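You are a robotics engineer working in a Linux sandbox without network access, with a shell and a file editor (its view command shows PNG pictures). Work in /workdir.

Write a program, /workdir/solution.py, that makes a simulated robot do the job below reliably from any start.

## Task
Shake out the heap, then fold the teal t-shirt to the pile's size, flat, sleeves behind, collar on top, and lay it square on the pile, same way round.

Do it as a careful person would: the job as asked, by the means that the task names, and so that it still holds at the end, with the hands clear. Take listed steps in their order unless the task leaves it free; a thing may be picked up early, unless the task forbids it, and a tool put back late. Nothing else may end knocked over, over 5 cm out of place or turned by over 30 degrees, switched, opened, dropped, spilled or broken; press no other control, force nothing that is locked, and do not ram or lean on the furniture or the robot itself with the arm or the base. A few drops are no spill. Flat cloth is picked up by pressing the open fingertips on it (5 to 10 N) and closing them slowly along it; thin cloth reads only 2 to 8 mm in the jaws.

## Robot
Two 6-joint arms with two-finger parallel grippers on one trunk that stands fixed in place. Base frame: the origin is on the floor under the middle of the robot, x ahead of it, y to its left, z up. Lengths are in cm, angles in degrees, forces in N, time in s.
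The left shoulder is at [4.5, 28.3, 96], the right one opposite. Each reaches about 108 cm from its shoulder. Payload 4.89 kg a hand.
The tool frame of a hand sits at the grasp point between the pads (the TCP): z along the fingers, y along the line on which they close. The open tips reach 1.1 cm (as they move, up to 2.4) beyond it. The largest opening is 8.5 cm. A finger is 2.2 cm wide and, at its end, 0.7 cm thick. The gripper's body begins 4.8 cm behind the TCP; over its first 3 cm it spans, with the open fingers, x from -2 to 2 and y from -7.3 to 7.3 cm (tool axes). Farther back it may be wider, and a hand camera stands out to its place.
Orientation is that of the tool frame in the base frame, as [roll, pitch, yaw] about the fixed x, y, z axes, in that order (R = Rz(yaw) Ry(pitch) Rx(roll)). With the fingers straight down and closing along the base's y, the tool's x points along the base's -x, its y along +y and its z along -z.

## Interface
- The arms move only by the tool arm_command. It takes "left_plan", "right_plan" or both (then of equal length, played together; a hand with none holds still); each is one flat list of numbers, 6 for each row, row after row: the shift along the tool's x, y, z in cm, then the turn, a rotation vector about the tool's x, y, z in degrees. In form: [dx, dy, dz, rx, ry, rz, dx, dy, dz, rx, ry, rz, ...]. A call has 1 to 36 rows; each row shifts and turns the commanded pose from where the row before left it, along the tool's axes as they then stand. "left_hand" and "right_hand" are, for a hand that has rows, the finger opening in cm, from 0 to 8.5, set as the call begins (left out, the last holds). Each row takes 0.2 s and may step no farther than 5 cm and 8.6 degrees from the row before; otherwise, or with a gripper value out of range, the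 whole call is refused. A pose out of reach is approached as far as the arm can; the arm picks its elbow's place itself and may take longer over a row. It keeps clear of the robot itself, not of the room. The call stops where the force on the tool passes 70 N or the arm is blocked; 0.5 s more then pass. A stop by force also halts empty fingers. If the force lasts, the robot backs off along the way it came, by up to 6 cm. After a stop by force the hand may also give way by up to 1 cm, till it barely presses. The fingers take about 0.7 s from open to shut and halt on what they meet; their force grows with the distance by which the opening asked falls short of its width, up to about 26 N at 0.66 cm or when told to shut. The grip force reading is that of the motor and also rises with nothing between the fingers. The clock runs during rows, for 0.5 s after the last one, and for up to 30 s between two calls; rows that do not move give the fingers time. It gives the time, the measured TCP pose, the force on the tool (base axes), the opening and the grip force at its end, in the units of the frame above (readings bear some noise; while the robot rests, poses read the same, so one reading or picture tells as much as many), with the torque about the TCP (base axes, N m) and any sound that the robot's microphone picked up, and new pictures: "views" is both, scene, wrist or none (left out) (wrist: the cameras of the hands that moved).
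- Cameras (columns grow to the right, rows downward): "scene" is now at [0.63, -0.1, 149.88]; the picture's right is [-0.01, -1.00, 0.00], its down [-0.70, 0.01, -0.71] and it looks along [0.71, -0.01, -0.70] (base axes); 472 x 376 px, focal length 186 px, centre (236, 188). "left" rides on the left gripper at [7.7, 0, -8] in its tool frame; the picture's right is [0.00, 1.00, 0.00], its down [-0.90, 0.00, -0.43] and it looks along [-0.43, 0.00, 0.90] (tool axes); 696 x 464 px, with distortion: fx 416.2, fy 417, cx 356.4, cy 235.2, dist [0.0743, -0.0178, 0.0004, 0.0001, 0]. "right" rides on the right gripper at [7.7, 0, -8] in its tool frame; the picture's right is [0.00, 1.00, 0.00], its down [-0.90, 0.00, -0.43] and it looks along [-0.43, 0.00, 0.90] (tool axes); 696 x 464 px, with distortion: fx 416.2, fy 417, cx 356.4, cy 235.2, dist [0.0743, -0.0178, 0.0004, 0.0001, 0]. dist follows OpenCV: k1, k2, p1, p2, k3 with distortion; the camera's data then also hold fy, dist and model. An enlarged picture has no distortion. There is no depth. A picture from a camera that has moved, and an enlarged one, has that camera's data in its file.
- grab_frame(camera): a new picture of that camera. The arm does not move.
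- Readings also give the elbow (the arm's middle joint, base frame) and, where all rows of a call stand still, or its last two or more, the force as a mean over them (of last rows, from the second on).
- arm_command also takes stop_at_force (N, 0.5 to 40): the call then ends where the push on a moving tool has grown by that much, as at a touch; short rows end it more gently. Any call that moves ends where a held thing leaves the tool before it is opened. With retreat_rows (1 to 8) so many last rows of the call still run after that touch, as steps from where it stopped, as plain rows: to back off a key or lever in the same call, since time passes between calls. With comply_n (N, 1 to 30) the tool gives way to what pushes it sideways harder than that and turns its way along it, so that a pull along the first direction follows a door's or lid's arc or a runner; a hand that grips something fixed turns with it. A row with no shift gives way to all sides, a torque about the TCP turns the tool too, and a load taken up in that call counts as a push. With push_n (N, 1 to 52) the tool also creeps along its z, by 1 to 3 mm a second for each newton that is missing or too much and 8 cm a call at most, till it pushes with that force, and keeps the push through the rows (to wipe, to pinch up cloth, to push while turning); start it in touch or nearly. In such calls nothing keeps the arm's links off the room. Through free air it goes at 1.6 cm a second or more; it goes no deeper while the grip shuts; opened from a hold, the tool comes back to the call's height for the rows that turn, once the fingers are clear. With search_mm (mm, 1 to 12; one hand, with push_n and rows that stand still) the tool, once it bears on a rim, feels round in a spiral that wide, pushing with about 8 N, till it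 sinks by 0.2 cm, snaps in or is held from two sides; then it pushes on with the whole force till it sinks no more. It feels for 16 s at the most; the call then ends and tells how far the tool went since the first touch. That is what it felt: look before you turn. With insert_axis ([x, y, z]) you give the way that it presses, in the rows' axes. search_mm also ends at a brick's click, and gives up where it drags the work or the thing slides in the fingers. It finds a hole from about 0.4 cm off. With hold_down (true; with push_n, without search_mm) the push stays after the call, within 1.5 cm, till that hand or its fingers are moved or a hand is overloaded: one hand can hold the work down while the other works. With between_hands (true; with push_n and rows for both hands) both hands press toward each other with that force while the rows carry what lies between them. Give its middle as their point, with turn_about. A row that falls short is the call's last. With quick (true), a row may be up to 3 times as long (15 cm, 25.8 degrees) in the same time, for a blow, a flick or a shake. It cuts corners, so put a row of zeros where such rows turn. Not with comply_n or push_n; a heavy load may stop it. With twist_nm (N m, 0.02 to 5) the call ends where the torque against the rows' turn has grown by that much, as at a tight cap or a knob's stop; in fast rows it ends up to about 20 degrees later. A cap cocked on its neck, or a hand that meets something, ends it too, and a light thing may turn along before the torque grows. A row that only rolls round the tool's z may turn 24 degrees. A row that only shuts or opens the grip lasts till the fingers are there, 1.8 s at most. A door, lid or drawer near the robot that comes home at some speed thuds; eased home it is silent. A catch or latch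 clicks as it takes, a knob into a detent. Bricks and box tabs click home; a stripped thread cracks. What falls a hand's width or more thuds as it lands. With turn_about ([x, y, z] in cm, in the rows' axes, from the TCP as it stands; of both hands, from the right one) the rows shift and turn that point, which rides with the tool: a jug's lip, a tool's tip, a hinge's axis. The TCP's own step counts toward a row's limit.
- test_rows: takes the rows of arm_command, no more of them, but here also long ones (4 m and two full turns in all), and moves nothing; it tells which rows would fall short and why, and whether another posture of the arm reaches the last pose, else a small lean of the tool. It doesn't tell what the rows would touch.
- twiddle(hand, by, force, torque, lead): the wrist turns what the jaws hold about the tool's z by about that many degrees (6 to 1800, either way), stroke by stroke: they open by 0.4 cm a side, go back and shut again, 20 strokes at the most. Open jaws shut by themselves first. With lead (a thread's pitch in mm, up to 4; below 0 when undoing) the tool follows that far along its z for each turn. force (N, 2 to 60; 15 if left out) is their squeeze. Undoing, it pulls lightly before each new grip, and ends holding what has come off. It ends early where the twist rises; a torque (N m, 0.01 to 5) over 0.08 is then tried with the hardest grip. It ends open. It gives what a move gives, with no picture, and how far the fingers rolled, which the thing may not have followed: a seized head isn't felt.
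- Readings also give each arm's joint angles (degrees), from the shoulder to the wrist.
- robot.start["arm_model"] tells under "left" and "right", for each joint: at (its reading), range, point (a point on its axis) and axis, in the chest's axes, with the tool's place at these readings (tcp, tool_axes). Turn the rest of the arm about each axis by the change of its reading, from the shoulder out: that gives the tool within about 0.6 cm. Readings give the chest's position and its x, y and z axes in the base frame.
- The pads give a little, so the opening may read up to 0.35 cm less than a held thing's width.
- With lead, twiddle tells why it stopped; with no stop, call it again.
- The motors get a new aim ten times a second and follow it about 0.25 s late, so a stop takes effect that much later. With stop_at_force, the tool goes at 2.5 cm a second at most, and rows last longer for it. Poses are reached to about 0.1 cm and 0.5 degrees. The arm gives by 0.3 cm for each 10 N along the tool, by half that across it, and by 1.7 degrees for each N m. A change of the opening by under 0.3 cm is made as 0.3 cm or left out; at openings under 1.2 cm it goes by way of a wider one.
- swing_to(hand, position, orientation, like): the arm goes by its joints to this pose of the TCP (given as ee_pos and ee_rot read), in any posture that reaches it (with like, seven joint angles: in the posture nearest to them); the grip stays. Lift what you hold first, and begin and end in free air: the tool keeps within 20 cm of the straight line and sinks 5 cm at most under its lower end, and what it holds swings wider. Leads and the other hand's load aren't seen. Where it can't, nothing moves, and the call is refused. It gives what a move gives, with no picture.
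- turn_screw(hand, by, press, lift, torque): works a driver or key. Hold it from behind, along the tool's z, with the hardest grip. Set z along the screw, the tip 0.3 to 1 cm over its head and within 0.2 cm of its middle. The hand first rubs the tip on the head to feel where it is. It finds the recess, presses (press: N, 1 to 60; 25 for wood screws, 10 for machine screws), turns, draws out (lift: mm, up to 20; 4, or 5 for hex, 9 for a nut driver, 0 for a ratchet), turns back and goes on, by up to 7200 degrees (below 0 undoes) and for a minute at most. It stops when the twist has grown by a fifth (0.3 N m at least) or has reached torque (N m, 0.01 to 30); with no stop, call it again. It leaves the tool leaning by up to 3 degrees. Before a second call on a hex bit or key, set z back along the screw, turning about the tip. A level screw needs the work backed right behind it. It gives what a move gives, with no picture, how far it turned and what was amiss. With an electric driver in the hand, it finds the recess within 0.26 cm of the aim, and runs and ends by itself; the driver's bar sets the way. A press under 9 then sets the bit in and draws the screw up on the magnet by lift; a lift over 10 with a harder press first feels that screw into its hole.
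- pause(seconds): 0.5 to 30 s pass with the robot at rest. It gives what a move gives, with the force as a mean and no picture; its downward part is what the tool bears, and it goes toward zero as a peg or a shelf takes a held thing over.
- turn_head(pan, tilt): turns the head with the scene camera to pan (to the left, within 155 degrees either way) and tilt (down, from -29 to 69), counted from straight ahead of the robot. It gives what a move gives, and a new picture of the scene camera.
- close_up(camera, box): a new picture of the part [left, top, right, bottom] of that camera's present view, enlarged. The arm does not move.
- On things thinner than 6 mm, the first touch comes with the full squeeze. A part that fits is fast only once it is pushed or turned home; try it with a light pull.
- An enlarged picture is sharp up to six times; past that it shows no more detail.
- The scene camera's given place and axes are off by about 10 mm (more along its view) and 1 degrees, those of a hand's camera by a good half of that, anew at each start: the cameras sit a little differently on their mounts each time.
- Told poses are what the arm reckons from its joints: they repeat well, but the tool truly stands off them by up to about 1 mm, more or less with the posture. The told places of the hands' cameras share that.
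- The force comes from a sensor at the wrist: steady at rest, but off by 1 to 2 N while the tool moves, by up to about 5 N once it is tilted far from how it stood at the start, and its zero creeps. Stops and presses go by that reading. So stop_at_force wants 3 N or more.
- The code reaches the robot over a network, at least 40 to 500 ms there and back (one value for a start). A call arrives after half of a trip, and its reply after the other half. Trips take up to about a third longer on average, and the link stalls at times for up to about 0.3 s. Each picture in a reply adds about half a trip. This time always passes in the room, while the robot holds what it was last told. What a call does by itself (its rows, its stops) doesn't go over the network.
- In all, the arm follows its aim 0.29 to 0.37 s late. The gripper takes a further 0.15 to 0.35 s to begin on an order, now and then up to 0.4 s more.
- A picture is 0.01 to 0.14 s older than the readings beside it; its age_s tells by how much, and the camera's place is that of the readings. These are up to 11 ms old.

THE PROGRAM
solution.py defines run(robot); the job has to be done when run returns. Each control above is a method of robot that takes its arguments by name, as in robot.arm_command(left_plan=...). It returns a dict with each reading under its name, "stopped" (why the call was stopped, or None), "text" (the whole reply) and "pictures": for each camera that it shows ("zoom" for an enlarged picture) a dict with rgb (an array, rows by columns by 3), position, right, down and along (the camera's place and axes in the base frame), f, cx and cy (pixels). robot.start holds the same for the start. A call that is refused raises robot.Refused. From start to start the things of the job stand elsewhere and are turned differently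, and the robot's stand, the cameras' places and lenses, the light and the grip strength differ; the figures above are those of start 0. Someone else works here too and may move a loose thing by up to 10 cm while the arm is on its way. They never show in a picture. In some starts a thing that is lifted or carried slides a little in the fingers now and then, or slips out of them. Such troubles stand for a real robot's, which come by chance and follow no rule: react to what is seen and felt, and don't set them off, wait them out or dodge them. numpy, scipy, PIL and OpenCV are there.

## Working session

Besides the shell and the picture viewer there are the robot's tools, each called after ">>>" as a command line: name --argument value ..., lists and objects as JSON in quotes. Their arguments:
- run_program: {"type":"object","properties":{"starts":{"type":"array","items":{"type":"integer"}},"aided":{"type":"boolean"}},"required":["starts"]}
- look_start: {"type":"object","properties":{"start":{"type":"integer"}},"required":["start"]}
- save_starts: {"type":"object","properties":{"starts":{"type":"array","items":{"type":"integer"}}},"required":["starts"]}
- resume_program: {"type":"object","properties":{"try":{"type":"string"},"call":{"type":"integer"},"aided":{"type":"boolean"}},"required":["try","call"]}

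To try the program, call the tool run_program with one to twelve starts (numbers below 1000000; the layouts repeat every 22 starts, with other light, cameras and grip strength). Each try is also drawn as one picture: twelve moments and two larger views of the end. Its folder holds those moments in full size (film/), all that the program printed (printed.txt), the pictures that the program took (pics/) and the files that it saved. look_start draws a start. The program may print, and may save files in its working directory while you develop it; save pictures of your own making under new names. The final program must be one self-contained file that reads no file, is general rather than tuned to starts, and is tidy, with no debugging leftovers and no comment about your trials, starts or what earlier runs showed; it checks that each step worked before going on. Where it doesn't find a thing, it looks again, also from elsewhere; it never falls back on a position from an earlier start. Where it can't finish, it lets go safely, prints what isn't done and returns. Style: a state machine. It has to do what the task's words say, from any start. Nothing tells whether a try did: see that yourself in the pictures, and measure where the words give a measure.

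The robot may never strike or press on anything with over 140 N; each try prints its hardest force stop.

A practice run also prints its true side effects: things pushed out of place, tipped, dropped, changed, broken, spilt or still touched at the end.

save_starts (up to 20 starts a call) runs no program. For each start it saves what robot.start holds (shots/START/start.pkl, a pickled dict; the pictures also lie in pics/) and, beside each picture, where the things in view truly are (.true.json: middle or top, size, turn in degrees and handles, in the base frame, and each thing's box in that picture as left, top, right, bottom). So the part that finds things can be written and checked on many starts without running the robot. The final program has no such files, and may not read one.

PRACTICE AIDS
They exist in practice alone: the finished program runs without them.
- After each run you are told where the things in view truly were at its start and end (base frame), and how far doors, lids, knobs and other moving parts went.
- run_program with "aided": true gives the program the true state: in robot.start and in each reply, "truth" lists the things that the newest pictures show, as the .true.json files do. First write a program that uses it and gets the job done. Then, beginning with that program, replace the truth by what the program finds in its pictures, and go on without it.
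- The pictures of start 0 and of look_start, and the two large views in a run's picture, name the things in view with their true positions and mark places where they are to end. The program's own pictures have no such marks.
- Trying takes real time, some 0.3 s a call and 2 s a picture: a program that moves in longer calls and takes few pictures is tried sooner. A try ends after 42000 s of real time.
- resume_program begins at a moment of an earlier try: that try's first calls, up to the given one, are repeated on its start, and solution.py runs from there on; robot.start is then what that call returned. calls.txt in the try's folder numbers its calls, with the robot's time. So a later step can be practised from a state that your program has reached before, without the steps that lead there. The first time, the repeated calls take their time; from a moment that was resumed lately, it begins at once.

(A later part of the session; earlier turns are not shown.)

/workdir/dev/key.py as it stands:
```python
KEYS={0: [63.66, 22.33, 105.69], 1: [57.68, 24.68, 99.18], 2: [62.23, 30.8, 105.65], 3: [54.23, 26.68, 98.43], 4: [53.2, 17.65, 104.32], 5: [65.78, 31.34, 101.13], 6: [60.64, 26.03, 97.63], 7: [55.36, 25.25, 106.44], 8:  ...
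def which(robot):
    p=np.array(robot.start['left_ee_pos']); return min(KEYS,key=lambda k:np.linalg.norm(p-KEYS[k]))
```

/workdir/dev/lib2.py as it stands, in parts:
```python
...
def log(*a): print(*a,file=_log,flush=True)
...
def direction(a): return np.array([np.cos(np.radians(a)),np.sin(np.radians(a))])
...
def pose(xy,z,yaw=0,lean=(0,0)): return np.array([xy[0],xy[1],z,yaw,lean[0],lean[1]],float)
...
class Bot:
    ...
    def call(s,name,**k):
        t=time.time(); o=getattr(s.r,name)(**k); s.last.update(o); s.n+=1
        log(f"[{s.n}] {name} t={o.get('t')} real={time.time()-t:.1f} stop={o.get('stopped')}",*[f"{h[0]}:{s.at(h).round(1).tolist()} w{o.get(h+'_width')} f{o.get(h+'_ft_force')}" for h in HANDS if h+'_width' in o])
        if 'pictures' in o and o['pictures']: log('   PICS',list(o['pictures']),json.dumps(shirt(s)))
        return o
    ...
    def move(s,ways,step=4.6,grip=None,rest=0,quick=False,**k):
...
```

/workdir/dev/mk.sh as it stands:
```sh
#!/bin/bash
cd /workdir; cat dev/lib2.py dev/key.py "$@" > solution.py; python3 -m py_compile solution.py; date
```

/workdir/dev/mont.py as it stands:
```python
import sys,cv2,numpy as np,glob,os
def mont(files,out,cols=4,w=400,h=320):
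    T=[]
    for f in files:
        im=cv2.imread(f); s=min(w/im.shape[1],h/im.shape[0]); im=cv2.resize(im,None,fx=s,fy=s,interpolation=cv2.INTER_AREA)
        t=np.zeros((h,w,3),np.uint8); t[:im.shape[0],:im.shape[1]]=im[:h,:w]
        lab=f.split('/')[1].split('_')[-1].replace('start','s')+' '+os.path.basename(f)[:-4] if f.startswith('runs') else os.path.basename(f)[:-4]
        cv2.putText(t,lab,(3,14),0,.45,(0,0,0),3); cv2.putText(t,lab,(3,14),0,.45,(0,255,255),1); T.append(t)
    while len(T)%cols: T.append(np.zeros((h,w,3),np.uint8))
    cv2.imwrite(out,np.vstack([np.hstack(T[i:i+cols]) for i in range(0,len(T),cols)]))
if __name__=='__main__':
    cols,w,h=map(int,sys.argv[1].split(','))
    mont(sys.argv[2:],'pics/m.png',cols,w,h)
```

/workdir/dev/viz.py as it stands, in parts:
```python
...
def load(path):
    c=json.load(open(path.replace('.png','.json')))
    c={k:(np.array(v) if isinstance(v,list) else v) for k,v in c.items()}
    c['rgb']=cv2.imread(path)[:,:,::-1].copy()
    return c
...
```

View /workdir/pics/m.png

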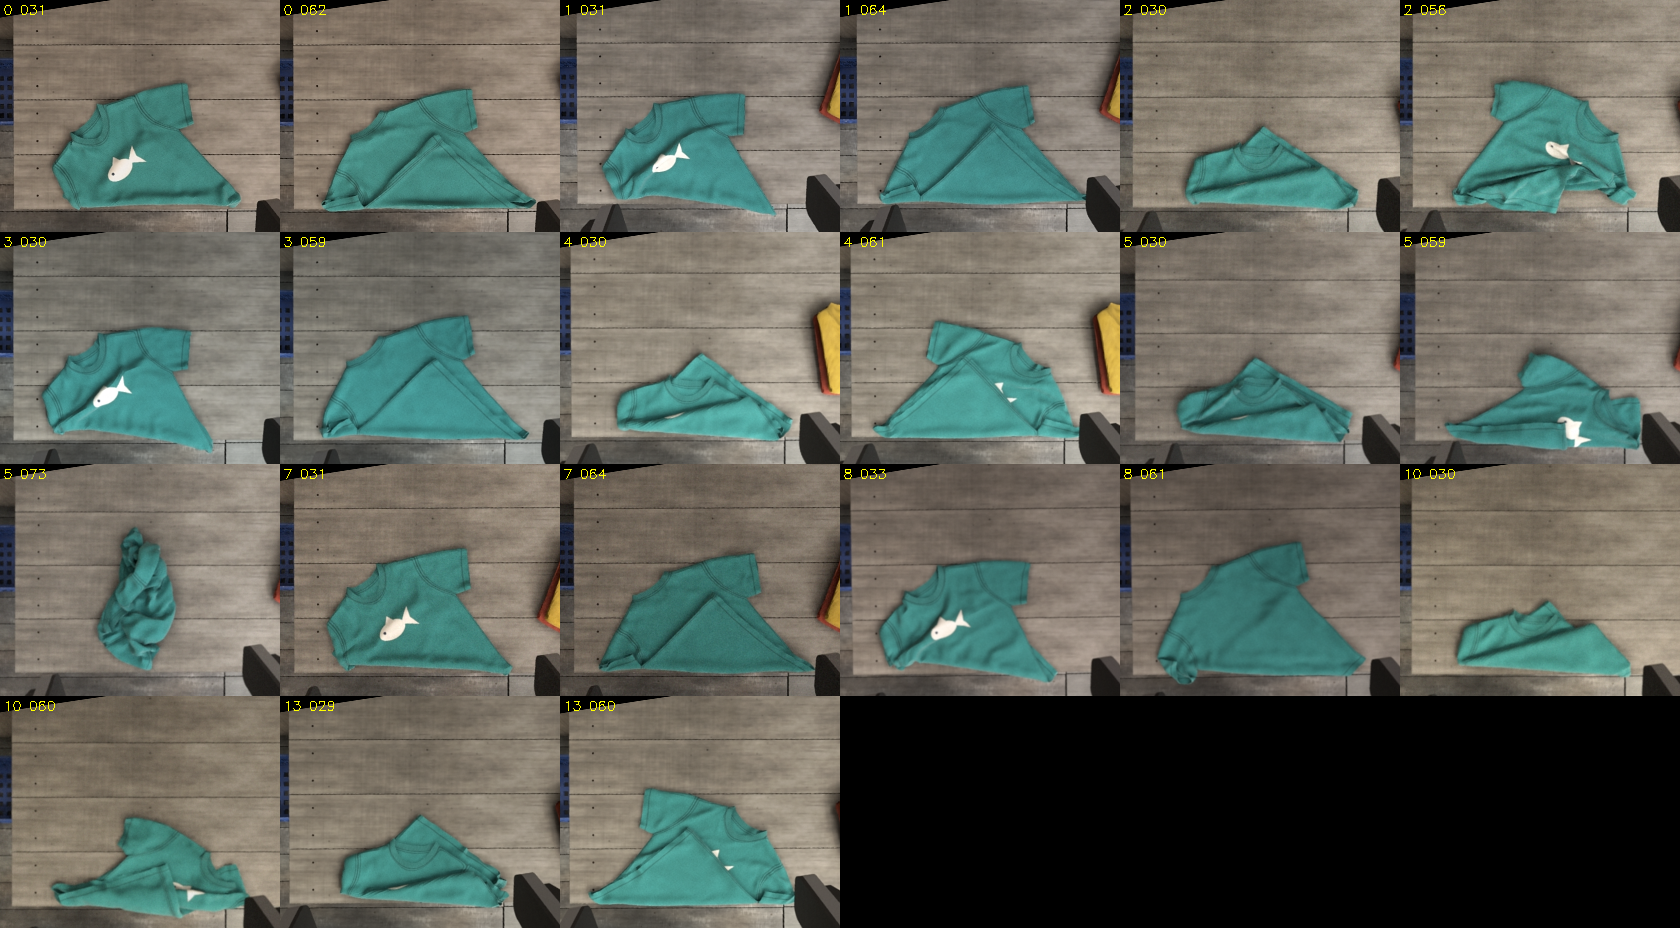

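View /workdir/start0/pics/000_scene.png

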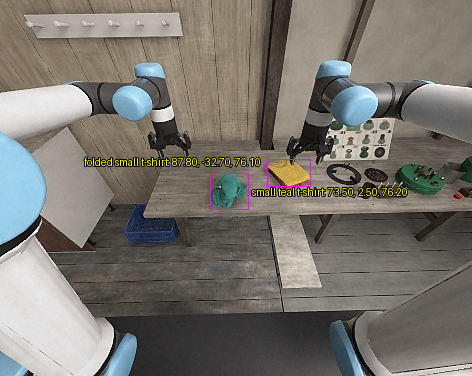

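```bash
cd /workdir && python3 - <<'E'
import json,glob,numpy as np
for k in range(22):
    t=json.load(open(glob.glob(f'shots/{k}/pics/*scene.true.json')[0]))['things']
    p=[x for x in t if 'folded' in x['name']]
    if not p:
        for f in glob.glob(f'shots/{k}/pics/*.true.json'):
            p+=[x for x in json.load(open(f))['things'] if 'folded' in x['name']]
    if not p: print(k,'none'); continue
    p=p[0]; a=np.radians(p['yaw']+90); v=np.array([np.cos(a),np.sin(a)]); u=np.array([-v[1],v[0]]); c=np.array(p['centre'][:2])
    print(k,p['centre'],round(p['yaw']+90),'nearleft',(c-11.45*v+9.45*u).round(0),'farleft',(c+11.45*v+9.45*u).round(0),'nearright',(c-11.45*v-9.45*u).round(0),p['size'])
E
ls runs/008_start0/pics | head -50; head -60 runs/008_start0/log.txt | cut -c1-260
```

```text
0 [87.8, -32.7, 76.1] 24 nearleft [ 73. -29.] farleft [ 94. -19.] nearright [ 81. -46.] [18.9, 22.9, 2.1]
1 [90.4, -28.5, 76.1] -19 nearleft [ 83. -16.] farleft [104. -23.] nearright [ 76. -34.] [18.9, 22.9, 2.1]
2 [80.4, -31.4, 76.1] 18 nearleft [ 67. -26.] farleft [ 88. -19.] nearright [ 72. -44.] [18.9, 22.9, 2.1]
3 [77.6, -40.1, 76.1] 2 nearleft [ 66. -31.] farleft [ 89. -30.] nearright [ 66. -50.] [18.9, 22.9, 2.1]
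4 [82.7, -25.3, 76.1] 7 nearleft [ 70. -17.] farleft [ 93. -15.] nearright [ 72. -36.] [18.9, 22.9, 2.1]
5 [86.1, -32.7, 76.1] -18 nearleft [ 78. -20.] farleft [100. -27.] nearright [ 72. -38.] [18.9, 22.9, 2.1]
6 [81.4, -38.6, 76.1] -23 nearleft [ 75. -25.] farleft [ 96. -34.] nearright [ 67. -43.] [18.9, 22.9, 2.1]
7 [80.0, -27.6, 76.1] -22 nearleft [ 73. -15.] farleft [ 94. -23.] nearright [ 66. -32.] [18.9, 22.9, 2.1]
8 [85.6, -36.2, 76.1] 19 nearleft [ 72. -31.] farleft [ 93. -24.] nearright [ 78. -49.] [18.9, 22.9, 2.1]
9 [86.0, -31.2, 76.1] 11 nearleft [ 73. -24.] farleft [ 95. -20.] nearright [ 77. -43.] [18.9, 22.9, 2.1]
10 [82.4, -38.3, 76.1] -4 nearleft [ 72. -28.] farleft [ 94. -30.] nearright [ 70. -47.] [18.9, 22.9, 2.1]
11 [83.0, -40.9, 76.1] -8 nearleft [ 73. -30.] farleft [ 96. -33.] nearright [ 70. -49.] [18.9, 22.9, 2.1]
12 [79.3, -34.2, 76.1] -10 nearleft [ 70. -23.] farleft [ 92. -27.] nearright [ 66. -42.] [18.9, 22.9, 2.1]
13 [78.5, -32.3, 76.1] 15 nearleft [ 65. -26.] farleft [ 87. -20.] nearright [ 70. -44.] [18.9, 22.9, 2.1]
14 [90.1, -35.6, 76.1] -9 nearleft [ 80. -24.] farleft [103. -28.] nearright [ 77. -43.] [18.9, 22.9, 2.1]
15 [83.3, -41.3, 76.1] 11 nearleft [ 70. -34.] farleft [ 93. -30.] nearright [ 74. -53.] [18.9, 22.9, 2.1]
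16 [81.2, -38.3, 76.1] -15 nearleft [ 73. -26.] farleft [ 95. -32.] nearright [ 68. -44.] [18.9, 22.9, 2.1]
17 [79.2, -39.8, 76.1] -17 nearleft [ 71. -27.] farleft [ 93. -34.] nearright [ 65. -45.] [18.9, 22.9, 2.1]
18 [86.4, -30.3, 76.1] -22 nearleft [ 79. -17.] farleft [101. -26.] nearright [ 72. -35.] [18.9, 22.9, 2.1]
19 [84.9, -24.6, 76.1] 4 nearleft [ 73. -16.] farleft [ 96. -14.] nearright [ 74. -35.] [18.9, 22.9, 2.1]
20 none
21 [89.2, -25.5, 76.1] -12 nearleft [ 80. -14.] farleft [102. -19.] nearright [ 76. -32.] [18.9, 22.9, 2.1]
000_left.json
000_left.png
000_right.json
000_right.png
000_scene.json
000_scene.png
001_scene.json
001_scene.png
003_left.json
003_left.png
013_zoom.json
013_zoom.png
014_left.json
014_left.png
014_right.json
014_right.png
014_scene.json
014_scene.png
026_zoom.json
026_zoom.png
031_left.json
031_left.png
041_zoom.json
041_zoom.png
042_left.json
042_left.png
042_right.json
042_right.png
042_scene.json
042_scene.png
057_zoom.json
057_zoom.png
062_left.json
062_left.png
[1] turn_head t=1.2 real=1.0 stop=None l:[63.7, 22.3, 103.3, -0.1, 0.0, 0.0] w8.52 f[-0.1, 0.3, 0.3] r:[56.5, -26.4, 104.5, 0.0, 0.0, -0.0] w8.52 f[0.2, 0.1, 0.2]
   PICS ['scene'] {"name": "small teal t-shirt", "centre": [73.5, 2.5, 76.2], "corners": [[77.1, -7.9, 73.9], [85.4, 2.4, 73.2], [66.5, 12.0, 73.4], [62.6, 2.2, 74.2]], "top_z": 84.5, "own_corners": [[67.4, 2.1, 73.1], [70.9, 1.5, 73.2], [76.9, -6.7, 73.1], [6
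[2] arm_command t=4.2 real=1.7 stop=None l:[74.0, 13.0, 128.0, -171.9, 24.7, 3.5] w8.52 f[-0.8, 0.2, -0.5] r:[56.0, -32.0, 103.1, -0.1, -0.0, -0.0] w8.52 f[0.2, 0.5, -0.6]
[3] grab_frame t=None real=0.8 stop=None
   PICS ['left'] {"name": "small teal t-shirt", "centre": [73.5, 2.5, 76.2], "corners": [[77.1, -7.9, 73.9], [85.4, 2.4, 73.2], [66.5, 12.0, 73.4], [62.6, 2.2, 74.2]], "top_z": 84.5, "own_corners": [[67.4, 2.1, 73.1], [70.9, 1.5, 73.2], [76.9, -6.7, 73.1], [68
LAID 0.21 305.16 None
corner D 1.2 all [ 7.9  9.3 19.3  1.2] open 0.21
[4] arm_command t=6.5 real=1.2 stop=None l:[67.3, 10.1, 95.1, -61.9, -0.1, -0.0] w8.52 f[-0.4, 0.5, 0.2] r:[56.0, -32.0, 103.0, 0.0, 0.0, -0.0] w8.52 f[0.1, 0.4, -0.3]
[5] arm_command t=8.4 real=5.9 stop=None l:[67.3, 10.1, 73.8, -61.5, 0.2, 0.1] w2.96 f[-0.2, 0.8, 0.7] r:[56.0, -32.0, 103.0, 0.0, 0.0, -0.0] w8.52 f[0.3, -0.1, -0.3]
[6] arm_command t=9.6 real=14.3 stop=None l:[67.3, 10.1, 73.5, -61.5, 0.3, 0.1] w2.96 f[-0.6, 1.3, 3.4] r:[56.0, -32.0, 103.0, 0.0, 0.0, -0.0] w8.52 f[0.2, 0.0, -0.3]
[7] arm_command t=11.9 real=43.4 stop=None l:[67.3, 10.0, 73.6, -61.8, 0.4, 0.0] w0.44 f[-0.1, 0.8, 6.9] r:[56.0, -32.0, 103.0, 0.0, 0.0, -0.0] w8.52 f[0.3, 0.1, -0.5]
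[8] arm_command t=15.7 real=62.7 stop=None l:[84.1, 0.0, 129.6, -61.7, 33.3, -12.1] w0.44 f[0.1, -0.2, -0.9] r:[56.0, -32.0, 103.0, 0.0, 0.0, -0.0] w8.52 f[0.2, 0.2, -0.5]
[9] arm_command t=18.9 real=45.4 stop=None l:[84.1, 0.0, 129.6, -61.8, 33.7, -12.1] w0.44 f[-0.3, 0.0, 0.1] r:[56.0, -32.0, 103.0, -0.1, -0.0, -0.0] w8.52 f[0.4, -0.1, -0.4]
[10] close_up t=None real=2.6 stop=None
   PICS ['zoom'] {"name": "small teal t-shirt", "centre": [85.4, -2.5, 111.6], "corners": [[79.4, -7.1, 91.8], [91.3, -9.5, 98.9], [90.6, 2.6, 114.9], [79.6, 2.3, 104.5]], "top_z": 130.9, "own_corners": [[79.2, 1.2, 104.5], [80.8, -6.0, 90.7], [84.8, -2.2, 92.
hang left 40.5 D 1.8 all [25.6 39.5 37.5  1.8] open 0.11
[11] arm_command t=24.6 real=74.9 stop=None l:[63.0, 35.9, 89.6, -61.7, -0.1, -0.0] w0.4 f[0.1, 0.2, -0.5] r:[63.8, 0.1, 100.0, -0.1, -0.0, -0.0] w8.52 f[-0.1, -0.4, -0.4]
   PICS ['scene', 'right', 'left'] {"name": "small teal t-shirt", "centre": [69.8, 22.6, 78.0], "corners": [[70.0, 2.1, 74.0], [76.6, 4.5, 73.9], [67.3, 37.1, 79.8], [61.2, 36.3, 87.4]], "top_z": 90.4, "own_corners": [[69.5, 23.0, 73.2], [71.6, 3.0, 73.5], [77
tip B 1.5 all [21.1  1.5  5.6 37.3] open 0.28
[12] arm_command t=28.9 real=57.4 stop=None l:[63.0, 35.9, 89.6, -61.7, -0.1, -0.0] w0.4 f[0.1, 0.0, -1.0] r:[72.1, 3.7, 73.8, 112.0, -0.0, 0.1] w3.04 f[0.2, -0.1, 0.1]
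[13] arm_command t=30.0 real=16.9 stop=None l:[62.9, 35.9, 89.6, -61.7, -0.1, -0.0] w0.4 f[0.2, 0.2, -0.8] r:[72.1, 3.7, 73.3, 111.9, -0.0, 0.1] w3.04 f[0.1, 0.0, 1.1]
[14] arm_command t=35.8 real=86.1 stop=None l:[62.9, 35.9, 89.6, -61.7, -0.1, -0.0] w0.4 f[0.2, -0.2, -0.6] r:[72.1, 3.7, 73.3, 112.0, 0.2, -0.0] w0.48 f[0.9, -0.2, 5.9]
[15] arm_command t=39.4 real=44.1 stop=None l:[78.0, 25.1, 115.0, -61.7, -0.1, -0.0] w0.4 f[-0.6, 0.6, -0.2] r:[78.1, -9.0, 114.6, 112.0, 1.7, 0.4] w0.44 f[0.3, -0.2, -0.8]
[16] arm_command t=41.1 real=19.3 stop=None l:[78.0, 27.4, 115.0, -61.7, -0.1, -0.0] w0.4 f[-0.3, -0.3, -0.9] r:[78.0, -11.5, 115.0, 112.0, 1.2, 0.3] w0.44 f[0.1, 0.8, -0.8]
[17] arm_command t=42.1 real=11.2 stop=None l:[78.0, 28.8, 115.0, -61.7, 0.4, -0.1] w0.4 f[-0.2, -0.9, -0.4] r:[78.0, -12.7, 115.0, 112.0, -0.0, 0.3] w0.44 f[0.0, 1.4, -0.6]
[18] arm_command t=43.0 real=11.6 stop=None l:[77.9, 29.8, 115.0, -61.7, -0.1, 0.3] w0.4 f[-0.7, -2.8, -0.9] r:[78.0, -14.0, 115.0, 112.0, -0.1, -0.1] w0.44 f[0.4, 2.7, -0.2]
span 44.0
[19] arm_command t=45.5 real=33.1 stop=None l:[78.0, 30.0, 115.0, -61.7, -0.1, 0.3] w0.4 f[-0.6, -1.9, -0.2] r:[78.0, -14.0, 115.0, 112.0, 0.2, -0.1] w0.44 f[0.2, 2.6, -0.2]
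[20] close_up t=None real=2.8 stop=None
   PICS ['zoom'] {"name": "small teal t-shirt", "centre": [78.8, 11.3, 107.0], "corners": [[77.0, -14.6, 114.4], [78.8, -15.3, 114.2], [80.6, 31.1, 106.7], [76.8, 31.3, 113.0]], "top_z": 116.5, "own_corners": [[76.5, 8.4, 98.4], [77.7, -14.0, 114.1], [81.6, -0
held ['D 2.8 all [27.3 44.  40.5  2.8] open 0.17', 'B 1.0 all [27.9  1.  30.5 43.1] open 0.17']
[21] arm_command t=50.9 real=68.1 stop=None l:[62.9, 33.5, 74.5, -61.7, 0.1, 0.0] w0.4 f[0.6, -1.2, 0.0] r:[62.7, -9.5, 74.5, 111.8, -0.4, -0.1] w0.4 f[0.9, 1.5, 0.2]
[22] arm_command t=52.5 real=14.7 stop=None l:[62.9, 33.5, 74.5, -61.7, 0.0, 0.0] w3.52 f[-0.1, 0.6, -0.2] r:[62.7, -9.5, 74.5, 111.8, -0.5, -0.1] w3.52 f[0.8, 0.0, 0.1]
[23] arm_command t=55.2 real=5.7 stop=None l:[74.1, 13.1, 128.0, -171.9, 24.4, 3.5] w8.52 f[-0.3, 1.2, -0.2] r:[56.0, -32.1, 103.0, 0.2, -0.1, -0.0] w8.52 f[0.6, 0.2, -0.5]
[24] grab_frame t=None real=0.8 stop=None
   PICS ['left'] {"name": "small teal t-shirt", "centre": [71.1, 13.6, 73.7], "corners": [[60.8, -10.2, 73.6], [91.1, 1.8, 73.8], [79.3, 30.3, 74.6], [63.2, 32.6, 73.3]], "top_z": 75.8, "own_corners": [[77.7, 10.8, 73.2], [62.0, -9.9, 73.2], [91.2, 2.9, 74.0],
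LAID 0.62 933.36 None
corner C 1.8 all [14.4 30.4  1.8 37.3] open 0.62
[25] arm_command t=57.8 real=1.4 stop=None l:[89.8, 2.7, 95.0, -34.8, 8.7, -3.1] w8.52 f[-0.4, 1.0, -0.5] r:[56.0, -32.0, 102.9, -0.3, -0.0, -0.0] w8.52 f[0.3, 0.1, -0.1]
[26] arm_command t=59.7 real=3.1 stop=None l:[89.7, 2.8, 73.9, -35.1, 1.5, -1.3] w3.0 f[-0.5, 0.4, 0.7] r:[56.0, -32.0, 102.9, -0.3, -0.0, -0.0] w8.52 f[0.3, 0.1, 0.0]
[27] arm_command t=60.9 real=9.3 stop=None l:[89.7, 2.8, 73.3, -35.1, 1.5, -1.3] w3.0 f[-0.3, 1.0, 0.3] r:[56.0, -32.0, 102.9, -0.3, -0.0, -0.0] w8.52 f[0.2, -0.2, -0.1]
[28] arm_command t=66.7 real=60.0 stop=None l:[89.8, 2.7, 73.3, -35.1, 1.7, -1.4] w0.4 f[-0.7, 0.9, 6.9] r:[56.0, -32.0, 102.9, -0.3, -0.0, -0.0] w8.52 f[0.2, 0.0, -0.2]
[29] arm_command t=71.0 real=40.1 stop=None l:[84.1, -0.2, 129.6, -35.0, 33.6, -11.8] w0.4 f[0.1, 0.6, -0.1] r:[56.0, -32.0, 102.9, -0.3, -0.0, -0.0] w8.52 f[0.5, 0.4, -0.1]
[30] arm_command t=74.3 real=29.7 stop=None l:[84.1, -0.2, 129.5, -35.0, 33.8, -11.8] w0.4 f[0.0, -0.4, -1.1] r:[56.0, -32.0, 103.0, -0.3, -0.0, -0.0] w8.52 f[0.5, 0.4, -0.1]
[31] close_up t=None real=2.4 stop=None
   PICS ['zoom'] {"name": "small teal t-shirt", "centre": [82.3, 1.2, 102.1], "corners": [[83.2, -6.5, 89.7], [93.2, 1.6, 111.5], [77.6, 8.8, 86.3], [74.5, -0.4, 86.3]], "top_z": 131.0, "own_corners": [[83.8, 1.7, 79.9], [89.1, -1.1, 95.4], [85.1, -0.8, 130.2]
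hang left 51.3 C 1.3 all [49.7 34.5  1.3 47. ] open 0.11
[32] arm_command t=79.3 real=48.1 stop=None l:[63.1, 35.9, 100.4, -35.1, -0.1, 0.1] w0.4 f[-0.5, 0.9, -0.1] r:[63.9, -0.0, 100.1, 0.2, 0.0, -0.0] w8.52 f[0.2, 0.3, 0.0]
   PICS ['scene', 'right', 'left'] {"name": "small teal t-shirt", "centre": [68.6, 24.9, 80.2], "corners": [[69.5, 10.2, 73.7], [80.5, 8.1, 74.1], [66.9, 39.2, 81.1], [60.9, 37.0, 99.8]], "top_z": 101.5, "own_corners": [[80.5, 8.7, 73.2], [75.7, 25.0, 74.4], [
tip A 0.8 all [ 0.8 17.6 41.6  6.1] open 0.27
[33] arm_command t=83.0 real=37.3 stop=None l:[63.1, 35.9, 100.4, -35.1, -0.1, 0.1] w0.4 f[-0.1, 0.5, 0.1] r:[79.2, 9.4, 73.9, -52.1, 0.3, -0.0] w3.0 f[0.5, -0.1, 0.2]
[34] arm_command t=84.1 real=11.5 stop=None l:[63.1, 35.9, 100.4, -35.1, -0.1, 0.1] w0.4 f[0.4, 0.8, -0.1] r:[79.2, 9.4, 73.3, -52.1, 0.3, -0.0] w3.0 f[0.5, 0.1, 0.3]
[35] arm_command t=89.9 real=64.3 stop=None l:[63.1, 35.9, 100.4, -35.1, -0.0, -0.0] w0.4 f[0.1, 0.5, 0.0] r:[79.3, 9.5, 73.2, -52.0, 0.3, 0.4] w0.32 f[-0.5, 1.3, 6.8]
[36] arm_command t=94.3 real=42.3 stop=None l:[78.0, 25.1, 115.0, -35.1, -0.0, -0.0] w0.4 f[-0.6, 0.3, -0.7] r:[78.1, -8.9, 114.7, -52.0, 1.8, -0.0] w0.32 f[0.6, 0.5, -0.4]
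[37] arm_command t=95.3 real=9.4 stop=None l:[78.0, 27.5, 115.0, -35.1, -0.1, -0.1] w0.4 f[-0.2, 0.4, -0.4] r:[77.9, -11.4, 115.0, -52.0, 1.2, 0.6] w0.32 f[0.3, 0.7, -0.5]
[38] arm_command t=96.2 real=9.6 stop=None l:[78.0, 28.7, 115.0, -35.1, -0.1, -0.1] w0.4 f[-0.3, 0.1, -1.0] r:[78.0, -12.8, 115.0, -51.9, -0.1, 0.0] w0.32 f[0.3, 0.8, -0.4]
[39] arm_command t=97.2 real=8.5 stop=None l:[78.0, 29.9, 115.1, -35.1, -0.1, -0.1] w0.4 f[-0.7, -0.2, -0.2] r:[78.0, -14.0, 114.9, -52.0, -0.2, -0.0] w0.32 f[0.7, 1.0, -0.6]
[40] arm_command t=98.1 real=9.4 stop=None l:[78.0, 31.3, 115.0, -35.1, -0.1, -0.1] w0.4 f[-0.4, 0.2, -0.6] r:[78.0, -15.3, 115.0, -51.9, 0.3, -0.0] w0.32 f[0.6, 0.7, -0.7]
[41] arm_command t=99.2 real=10.9 stop=None l:[77.9, 32.4, 115.0, -35.1, 0.3, 0.3] w0.4 f[0.2, -1.0, -0.1] r:[78.0, -16.5, 115.1, -51.9, -0.2, -0.0] w0.32 f[0.7, 1.6, -0.4]
[42] arm_command t=100.2 real=9.4 stop=None l:[78.0, 33.8, 114.9, -35.0, -0.1, 0.2] w0.4 f[-0.3, -1.8, -0.7] r:[78.0, -17.8, 115.0, -52.5, -0.2, 0.1] w0.32 f[0.5, 2.9, -0.6]
```

```bash
cd /workdir && cat runs/008_start0/pics/003_left.json; echo; cat > dev/t2.py <<'E'
import sys; sys.path.insert(0,'dev')
from viz import *
import time
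def rays(c,uv):
    uv=np.asarray(uv,float).reshape(-1,1,2)
    K=np.array([[c['f'],0,c['cx']],[0,c.get('fy',c['f']),c['cy']],[0,0,1]])
    n=cv2.undistortPoints(uv,K,np.array(c['dist']) if c.get('dist') is not None else None).reshape(-1,2)
    return n[:,:1]*c['right']+n[:,1:]*c['down']+c['along']
for k in (0,1,2,3,4,5,7,8,10,13):
    C=[load(f'runs/008_start{k}/pics/{n}.png') for n in ('000_left','003_left','000_right')]
    sift=cv2.SIFT_create(contrastThreshold=0.01)
    F=[sift.detectAndCompute(cv2.createCLAHE(2,(6,6)).apply(cv2.cvtColor(c['rgb'],cv2.COLOR_RGB2GRAY)),None) for c in C]
    for i,j in ((0,1),(1,2)):
        M=[a for a,b in cv2.BFMatcher().knnMatch(F[i][1],F[j][1],k=2) if a.distance<.75*b.distance]
        ua=np.array([F[i][0][m.queryIdx].pt for m in M])+.5; ub=np.array([F[j][0][m.trainIdx].pt for m in M])+.5
        a,b=rays(C[i],ua),rays(C[j],ub); d=C[j]['position']-C[i]['position']
        n=np.cross(a,b); t=(np.cross(d,b)*n).sum(1)/(n*n).sum(1); gap=np.abs(n@d)/np.linalg.norm(n,axis=1)
        P=C[i]['position']+a*t[:,None]; ok=gap<2.5
        print(k,i,j,len(F[i][0]),len(M),ok.sum(),np.percentile(P[ok,2],[10,30,50,70,90]).round(1) if ok.sum() else '')
E
python3 dev/t2.py; python3 dev/mont.py 2,696,464 runs/008_start0/pics/003_left.png runs/008_start8/pics/003_left.png runs/008_start0/pics/000_left.png runs/008_start0/pics/000_right.png
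```

```text
{"position": [76.6, 13.38, 140.47], "right": [0.1409, -0.9901, 0.0022], "down": [-0.9899, -0.1409, 0.0098], "along": [-0.0094, -0.0036, -1.0], "f": 416.2, "cx": 356.4, "cy": 235.2, "fy": 417.0, "dist": [0.0743, -0.0178, 0.0004, 0.0001, 0], "model": "radial", "age_s": 0.112}
0 0 1 5526 273 189 [12.9 74.  74.3 74.8 89.4]
0 1 2 6037 140 81 [72.5 72.7 72.9 73.  76.2]
1 0 1 5779 202 129 [-6.2 50.2 70.8 71.  71.3]
1 1 2 6093 121 56 [72.2 72.4 72.5 72.6 73.3]
2 0 1 5709 114 48 [-0.2 71.7 72.2 72.4 72.7]
2 1 2 6238 87 42 [72.8 73.  73.4 73.6 76.4]
3 0 1 6166 252 182 [-0.5  0.3 72.8 72.9 73.1]
3 1 2 6486 209 99 [73.7 73.9 73.9 74.  74.1]
4 0 1 6294 203 134 [-8.5 -7.2 71.3 71.5 72.1]
4 1 2 6551 107 52 [70.5 70.7 71.4 71.7 75.1]
5 0 1 5799 168 87 [11.7 40.2 73.9 74.2 86.2]
5 1 2 6558 136 53 [71.  72.3 72.8 75.5 78.2]
7 0 1 5965 86 44 [ 4.  41.6 73.2 73.4 73.8]
7 1 2 5888 70 21 [73.4 73.7 73.8 77.2 97.5]
8 0 1 5945 224 167 [ 4.1  4.8  8.4 74.6 74.9]
8 1 2 5987 134 58 [73.2 73.3 73.5 73.6 73.8]
10 0 1 5361 102 52 [13.  74.1 75.1 75.4 76.5]
10 1 2 6350 87 21 [73.  73.2 73.2 73.5 76.8]
13 0 1 6228 191 111 [-3.3 -2.7 72.5 73.  82.7]
13 1 2 6450 113 54 [71.8 72.1 72.5 72.7 75.9]
```

View /workdir/pics/m.png

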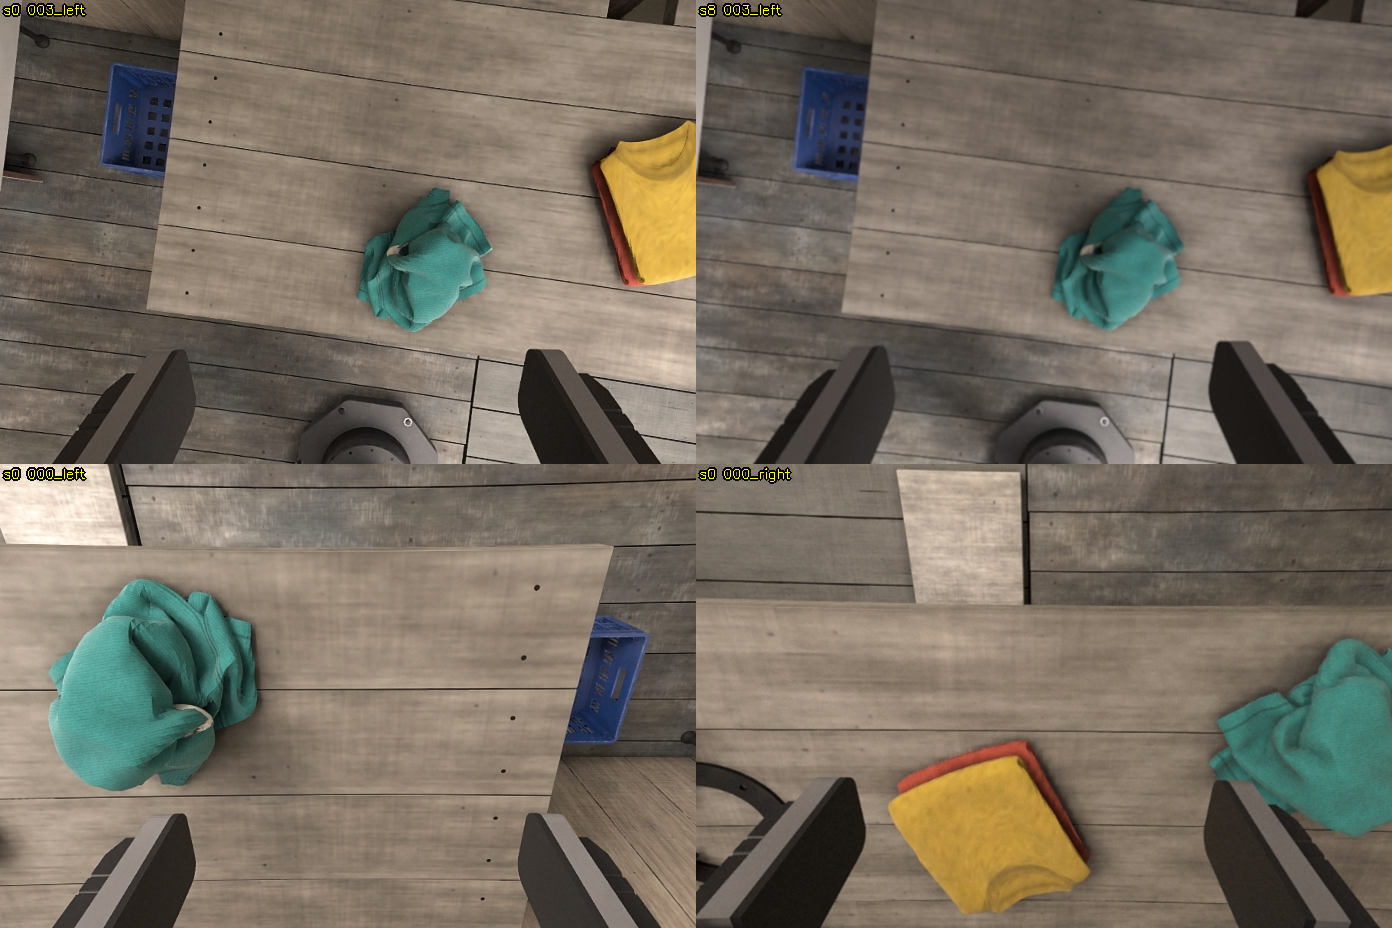

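```bash
cd /workdir && cat > dev/e6.py <<'E'
def run(robot):
    b=Bot(robot)
    V=[(pose((66,22),116,0),pose((66,-26),116,0)),
       (pose((78,26),116,-90),pose((78,-30),116,90)),
       (pose((74,13),128,-172,25*direction(8)),pose((74,-30),128,172,25*direction(-8))),
       (pose((70,8),116,90),pose((70,-22),116,-90)),
       (pose((66,22),116,0),pose((78,-30),108,172,25*direction(-8)))]
    for l,r in V:
        b.move({'left':l,'right':r},quick=True,rest=2)
        b.call('grab_frame',camera='left'); b.call('grab_frame',camera='right')
        log(json.dumps(b.last.get('truth')))
E
dev/mk.sh dev/e6.py
```

```text
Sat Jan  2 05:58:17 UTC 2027
```

>>> run_program --starts '[0,1,3,4,7,8,20,21]' --aided true

```text
start 0: the program ran to its end; ended at 15 s after 15 calls; force stops 0; side effects: none; picture: runs/009_start0/film.png
truly, at the start (base frame, cm): small teal t-shirt middle [73.5, 2.5, 76.2], its own corners (two of the hem, then the upper outer ends) [[67.4, 2.1, 73.1], [70.9, 1.5, 73.2], [76.9, -6.7, 73.1], [68.4, 10.0, 73.1]], the middle of its top edge [83.2, 0.7, 73.2], 21% lying open; folded small t-shirt middle [87.8, -32.7, 76.1], turned -66.0 degrees
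truly, at the end (base frame, cm): small teal t-shirt middle [73.5, 2.5, 76.2], its own corners (two of the hem, then the upper outer ends) [[67.4, 2.1, 73.1], [70.9, 1.5, 73.2], [76.9, -6.7, 73.1], [68.4, 10.0, 73.1]], the middle of its top edge [83.2, 0.7, 73.2], 21% lying open; folded small t-shirt middle [87.8, -32.7, 76.1], turned -66.0 degrees; folded small t-shirt middle [87.5, -32.6, 74.0], turned -68.0 degrees

start 1: the program ran to its end; ended at 20 s after 15 calls; force stops 0; side effects: none; picture: runs/009_start1/film.png
truly, at the start (base frame, cm): small teal t-shirt middle [73.5, 2.5, 76.2], its own corners (two of the hem, then the upper outer ends) [[67.4, 2.1, 73.1], [70.9, 1.5, 73.2], [76.9, -6.7, 73.1], [68.4, 10.0, 73.1]], the middle of its top edge [83.2, 0.7, 73.2], 21% lying open; folded small t-shirt middle [90.4, -28.5, 76.1], turned -109.0 degrees; folded small t-shirt middle [90.2, -27.9, 74.0], turned -112.0 degrees; narrow chimney middle [70.0, -70.5, 76.5], turned -90.0 degrees
truly, at the end (base frame, cm): small teal t-shirt middle [73.5, 2.5, 76.2], its own corners (two of the hem, then the upper outer ends) [[67.4, 2.1, 73.1], [70.9, 1.5, 73.2], [76.9, -6.7, 73.1], [68.4, 10.0, 73.1]], the middle of its top edge [83.2, 0.7, 73.2], 21% lying open; folded small t-shirt middle [90.4, -28.5, 76.1], turned -109.0 degrees; folded small t-shirt middle [90.2, -27.9, 74.0], turned -112.0 degrees

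start 3: the program ran to its end; ended at 14 s after 15 calls; force stops 0; side effects: none; picture: runs/009_start3/film.png
truly, at the start (base frame, cm): small teal t-shirt middle [73.5, 2.5, 76.2], its own corners (two of the hem, then the upper outer ends) [[67.4, 2.1, 73.1], [70.9, 1.5, 73.2], [76.9, -6.7, 73.1], [68.4, 10.0, 73.1]], the middle of its top edge [83.2, 0.7, 73.2], 21% lying open; folded small t-shirt middle [77.6, -40.1, 76.1], turned -88.0 degrees; folded small t-shirt middle [77.4, -39.7, 74.0], turned -91.0 degrees
truly, at the end (base frame, cm): small teal t-shirt middle [73.5, 2.5, 76.2], its own corners (two of the hem, then the upper outer ends) [[67.4, 2.1, 73.1], [70.9, 1.5, 73.2], [76.9, -6.7, 73.1], [68.4, 10.0, 73.1]], the middle of its top edge [83.2, 0.7, 73.2], 21% lying open; folded small t-shirt middle [77.6, -40.1, 76.1], turned -88.0 degrees; folded small t-shirt middle [77.4, -39.7, 74.0], turned -91.0 degrees

start 4: the program ran to its end; ended at 17 s after 15 calls; force stops 0; side effects: none; picture: runs/009_start4/film.png
truly, at the start (base frame, cm): small teal t-shirt middle [73.5, 2.5, 76.2], its own corners (two of the hem, then the upper outer ends) [[67.3, 2.1, 73.1], [70.9, 1.6, 73.2], [76.9, -6.7, 73.1], [68.4, 10.0, 73.1]], the middle of its top edge [83.2, 0.8, 73.2], 21% lying open; folded small t-shirt middle [82.7, -25.3, 76.1], turned -83.0 degrees; folded small t-shirt middle [82.7, -24.6, 74.0], turned -85.0 degrees
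truly, at the end (base frame, cm): small teal t-shirt middle [73.5, 2.5, 76.2], its own corners (two of the hem, then the upper outer ends) [[67.3, 2.1, 73.1], [70.9, 1.6, 73.2], [76.9, -6.7, 73.1], [68.4, 10.0, 73.1]], the middle of its top edge [83.2, 0.8, 73.2], 21% lying open; folded small t-shirt middle [82.7, -25.3, 76.1], turned -83.0 degrees; folded small t-shirt middle [82.7, -24.6, 74.0], turned -85.0 degrees

start 7: the program ran to its end; ended at 22 s after 15 calls; force stops 0; side effects: none; picture: runs/009_start7/film.png
truly, at the start (base frame, cm): small teal t-shirt middle [73.5, 2.5, 76.2], its own corners (two of the hem, then the upper outer ends) [[67.3, 2.1, 73.1], [70.9, 1.6, 73.2], [76.9, -6.7, 73.1], [68.4, 10.0, 73.1]], the middle of its top edge [83.2, 0.8, 73.2], 21% lying open; folded small t-shirt middle [80.0, -27.6, 76.1], turned -112.0 degrees; folded small t-shirt middle [79.9, -26.8, 74.0], turned -114.0 degrees
truly, at the end (base frame, cm): small teal t-shirt middle [73.5, 2.5, 76.2], its own corners (two of the hem, then the upper outer ends) [[67.3, 2.1, 73.1], [70.9, 1.6, 73.2], [76.9, -6.7, 73.1], [68.4, 10.0, 73.1]], the middle of its top edge [83.2, 0.8, 73.2], 21% lying open; folded small t-shirt middle [80.0, -27.6, 76.1], turned -112.0 degrees; folded small t-shirt middle [79.9, -26.8, 74.0], turned -114.0 degrees

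start 8: the program ran to its end; ended at 16 s after 15 calls; force stops 0; side effects: none; picture: runs/009_start8/film.png
truly, at the start (base frame, cm): small teal t-shirt middle [73.5, 2.5, 76.2], its own corners (two of the hem, then the upper outer ends) [[67.4, 2.1, 73.1], [70.9, 1.5, 73.2], [76.9, -6.7, 73.1], [68.4, 10.0, 73.1]], the middle of its top edge [83.2, 0.7, 73.2], 21% lying open; folded small t-shirt middle [85.6, -36.2, 76.1], turned -71.0 degrees; folded small t-shirt middle [85.4, -35.6, 74.0], turned -74.0 degrees
truly, at the end (base frame, cm): small teal t-shirt middle [73.5, 2.5, 76.2], its own corners (two of the hem, then the upper outer ends) [[67.4, 2.1, 73.1], [70.9, 1.5, 73.2], [76.9, -6.7, 73.1], [68.4, 10.0, 73.1]], the middle of its top edge [83.2, 0.7, 73.2], 21% lying open; folded small t-shirt middle [85.6, -36.2, 76.1], turned -71.0 degrees; folded small t-shirt middle [85.4, -35.6, 74.0], turned -74.0 degrees

start 20: the program ran to its end; ended at 15 s after 15 calls; force stops 0; side effects: none; picture: runs/009_start20/film.png
truly, at the start (base frame, cm): small teal t-shirt middle [73.5, 2.5, 76.2], its own corners (two of the hem, then the upper outer ends) [[67.4, 2.1, 73.1], [70.9, 1.5, 73.2], [76.9, -6.7, 73.1], [68.4, 10.0, 73.1]], the middle of its top edge [83.2, 0.7, 73.2], 21% lying open
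truly, at the end (base frame, cm): small teal t-shirt middle [73.5, 2.5, 76.2], its own corners (two of the hem, then the upper outer ends) [[67.4, 2.1, 73.1], [70.9, 1.5, 73.2], [76.9, -6.7, 73.1], [68.4, 10.0, 73.1]], the middle of its top edge [83.2, 0.7, 73.2], 21% lying open; folded small t-shirt middle [90.7, -26.9, 76.1], turned -66.0 degrees; folded small t-shirt middle [90.4, -26.8, 74.0], turned -68.0 degrees

start 21: the program ran to its end; ended at 19 s after 15 calls; force stops 0; side effects: none; picture: runs/009_start21/film.png
truly, at the start (base frame, cm): small teal t-shirt middle [73.5, 2.5, 76.2], its own corners (two of the hem, then the upper outer ends) [[67.4, 2.1, 73.1], [70.9, 1.5, 73.2], [76.9, -6.7, 73.1], [68.4, 10.0, 73.1]], the middle of its top edge [83.2, 0.7, 73.2], 21% lying open; folded small t-shirt middle [89.2, -25.5, 76.1], turned -102.0 degrees; folded small t-shirt middle [89.0, -25.4, 74.0], turned -105.0 degrees
truly, at the end (base frame, cm): small teal t-shirt middle [73.5, 2.5, 76.2], its own corners (two of the hem, then the upper outer ends) [[67.4, 2.1, 73.1], [70.9, 1.5, 73.2], [76.9, -6.7, 73.1], [68.4, 10.0, 73.1]], the middle of its top edge [83.2, 0.7, 73.2], 21% lying open; folded small t-shirt middle [89.2, -25.5, 76.1], turned -102.0 degrees; folded small t-shirt middle [89.0, -25.4, 74.0], turned -105.0 degrees
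```

```bash
cd /workdir && ls runs/009_start0/pics | tr '\n' ' '; grep -h "^\[[0-9]*\] arm\|MISS" runs/009_start0/log.txt | cut -c1-220; python3 dev/mont.py 4,464,310 $(ls runs/009_start20/pics/*.png | grep -v 000_) runs/009_start7/pics/015_right.png runs/009_start1/pics/015_right.png
```

```text
000_left.json 000_left.png 000_right.json 000_right.png 000_scene.json 000_scene.png 002_left.json 002_left.png 003_right.json 003_right.png 005_left.json 005_left.png 006_right.json 006_right.png 009_left.json 009_left.png 010_right.json 010_right.png 012_left.json 012_left.png 013_right.json 013_right.png 016_left.json 016_left.png 017_right.json 017_right.png [1] arm_command t=1.5 real=0.8 stop=None l:[66.0, 22.0, 116.0, -0.1, 0.0, 0.0] w8.52 f[-0.4, 0.5, -0.3] r:[66.0, -26.0, 116.0, 0.0, 0.0, -0.0] w8.52 f[0.3, 0.0, -0.3]
[4] arm_command t=4.0 real=1.0 stop=None l:[78.0, 26.0, 116.0, -90.0, -0.1, -0.1] w8.52 f[-0.1, 0.7, 0.0] r:[78.0, -30.0, 116.1, 89.8, 0.1, 0.1] w8.52 f[0.2, 0.1, -0.3]
[7] arm_command t=6.5 real=1.1 stop=None l:[74.0, 13.0, 128.0, -171.9, 24.8, 3.7] w8.52 f[-1.1, -0.5, 0.0] r:[74.1, -30.0, 127.9, 172.2, 24.4, -3.6] w8.52 f[-1.0, 0.2, -0.6]
[10] arm_command t=10.6 real=1.8 stop=None l:[70.0, 8.0, 116.0, 90.2, -0.1, -0.0] w8.52 f[-0.3, 0.1, 1.0] r:[70.0, -22.0, 116.1, -90.0, 0.1, -0.2] w8.52 f[0.6, -0.5, -0.1]
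[13] arm_command t=14.6 real=1.7 stop=None l:[66.1, 22.0, 116.0, -0.1, 0.0, 0.0] w8.52 f[0.2, 0.4, -0.5] r:[78.0, -29.9, 107.9, 172.2, 25.1, -3.2] w8.52 f[-1.3, 0.3, 0.0][ WARN:0@0.145] global loadsave.cpp:275 findDecoder imread_('runs/009_start7/pics/015_right.png'): can't open/read file: check file path/integrity
Traceback (most recent call last):
  File "/workdir/dev/mont.py", line 13, in <module>
    mont(sys.argv[2:],'pics/m.png',cols,w,h)
    ~~~~^^^^^^^^^^^^^^^^^^^^^^^^^^^^^^^^^^^^
  File "/workdir/dev/mont.py", line 5, in mont
    im=cv2.imread(f); s=min(w/im.shape[1],h/im.shape[0]); im=cv2.resize(im,None,fx=s,fy=s,interpolation=cv2.INTER_AREA)
                              ^^^^^^^^
AttributeError: 'NoneType' object has no attribute 'shape'
```

View /workdir/pics/m.png

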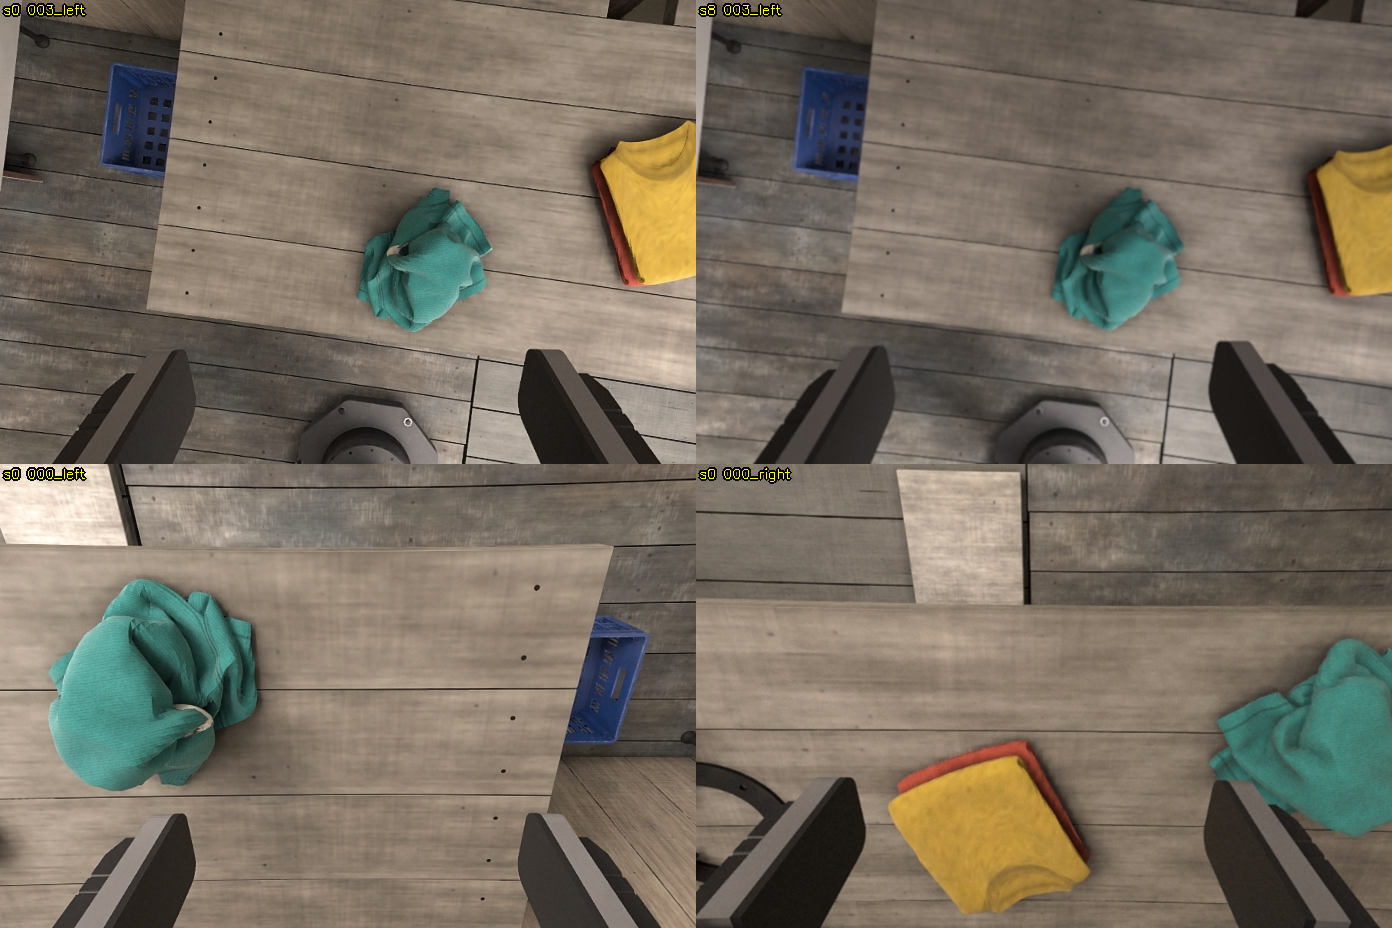

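```bash
cd /workdir && python3 dev/mont.py 4,464,310 $(ls runs/009_start20/pics/*.png | grep -v 000_) runs/009_start7/pics/017_right.png runs/009_start1/pics/017_right.png
```

```text
[ WARN:0@0.124] global loadsave.cpp:275 findDecoder imread_('runs/009_start7/pics/017_right.png'): can't open/read file: check file path/integrity
Traceback (most recent call last):
  File "/workdir/dev/mont.py", line 13, in <module>
    mont(sys.argv[2:],'pics/m.png',cols,w,h)
    ~~~~^^^^^^^^^^^^^^^^^^^^^^^^^^^^^^^^^^^^
  File "/workdir/dev/mont.py", line 5, in mont
    im=cv2.imread(f); s=min(w/im.shape[1],h/im.shape[0]); im=cv2.resize(im,None,fx=s,fy=s,interpolation=cv2.INTER_AREA)
                              ^^^^^^^^
AttributeError: 'NoneType' object has no attribute 'shape'
```

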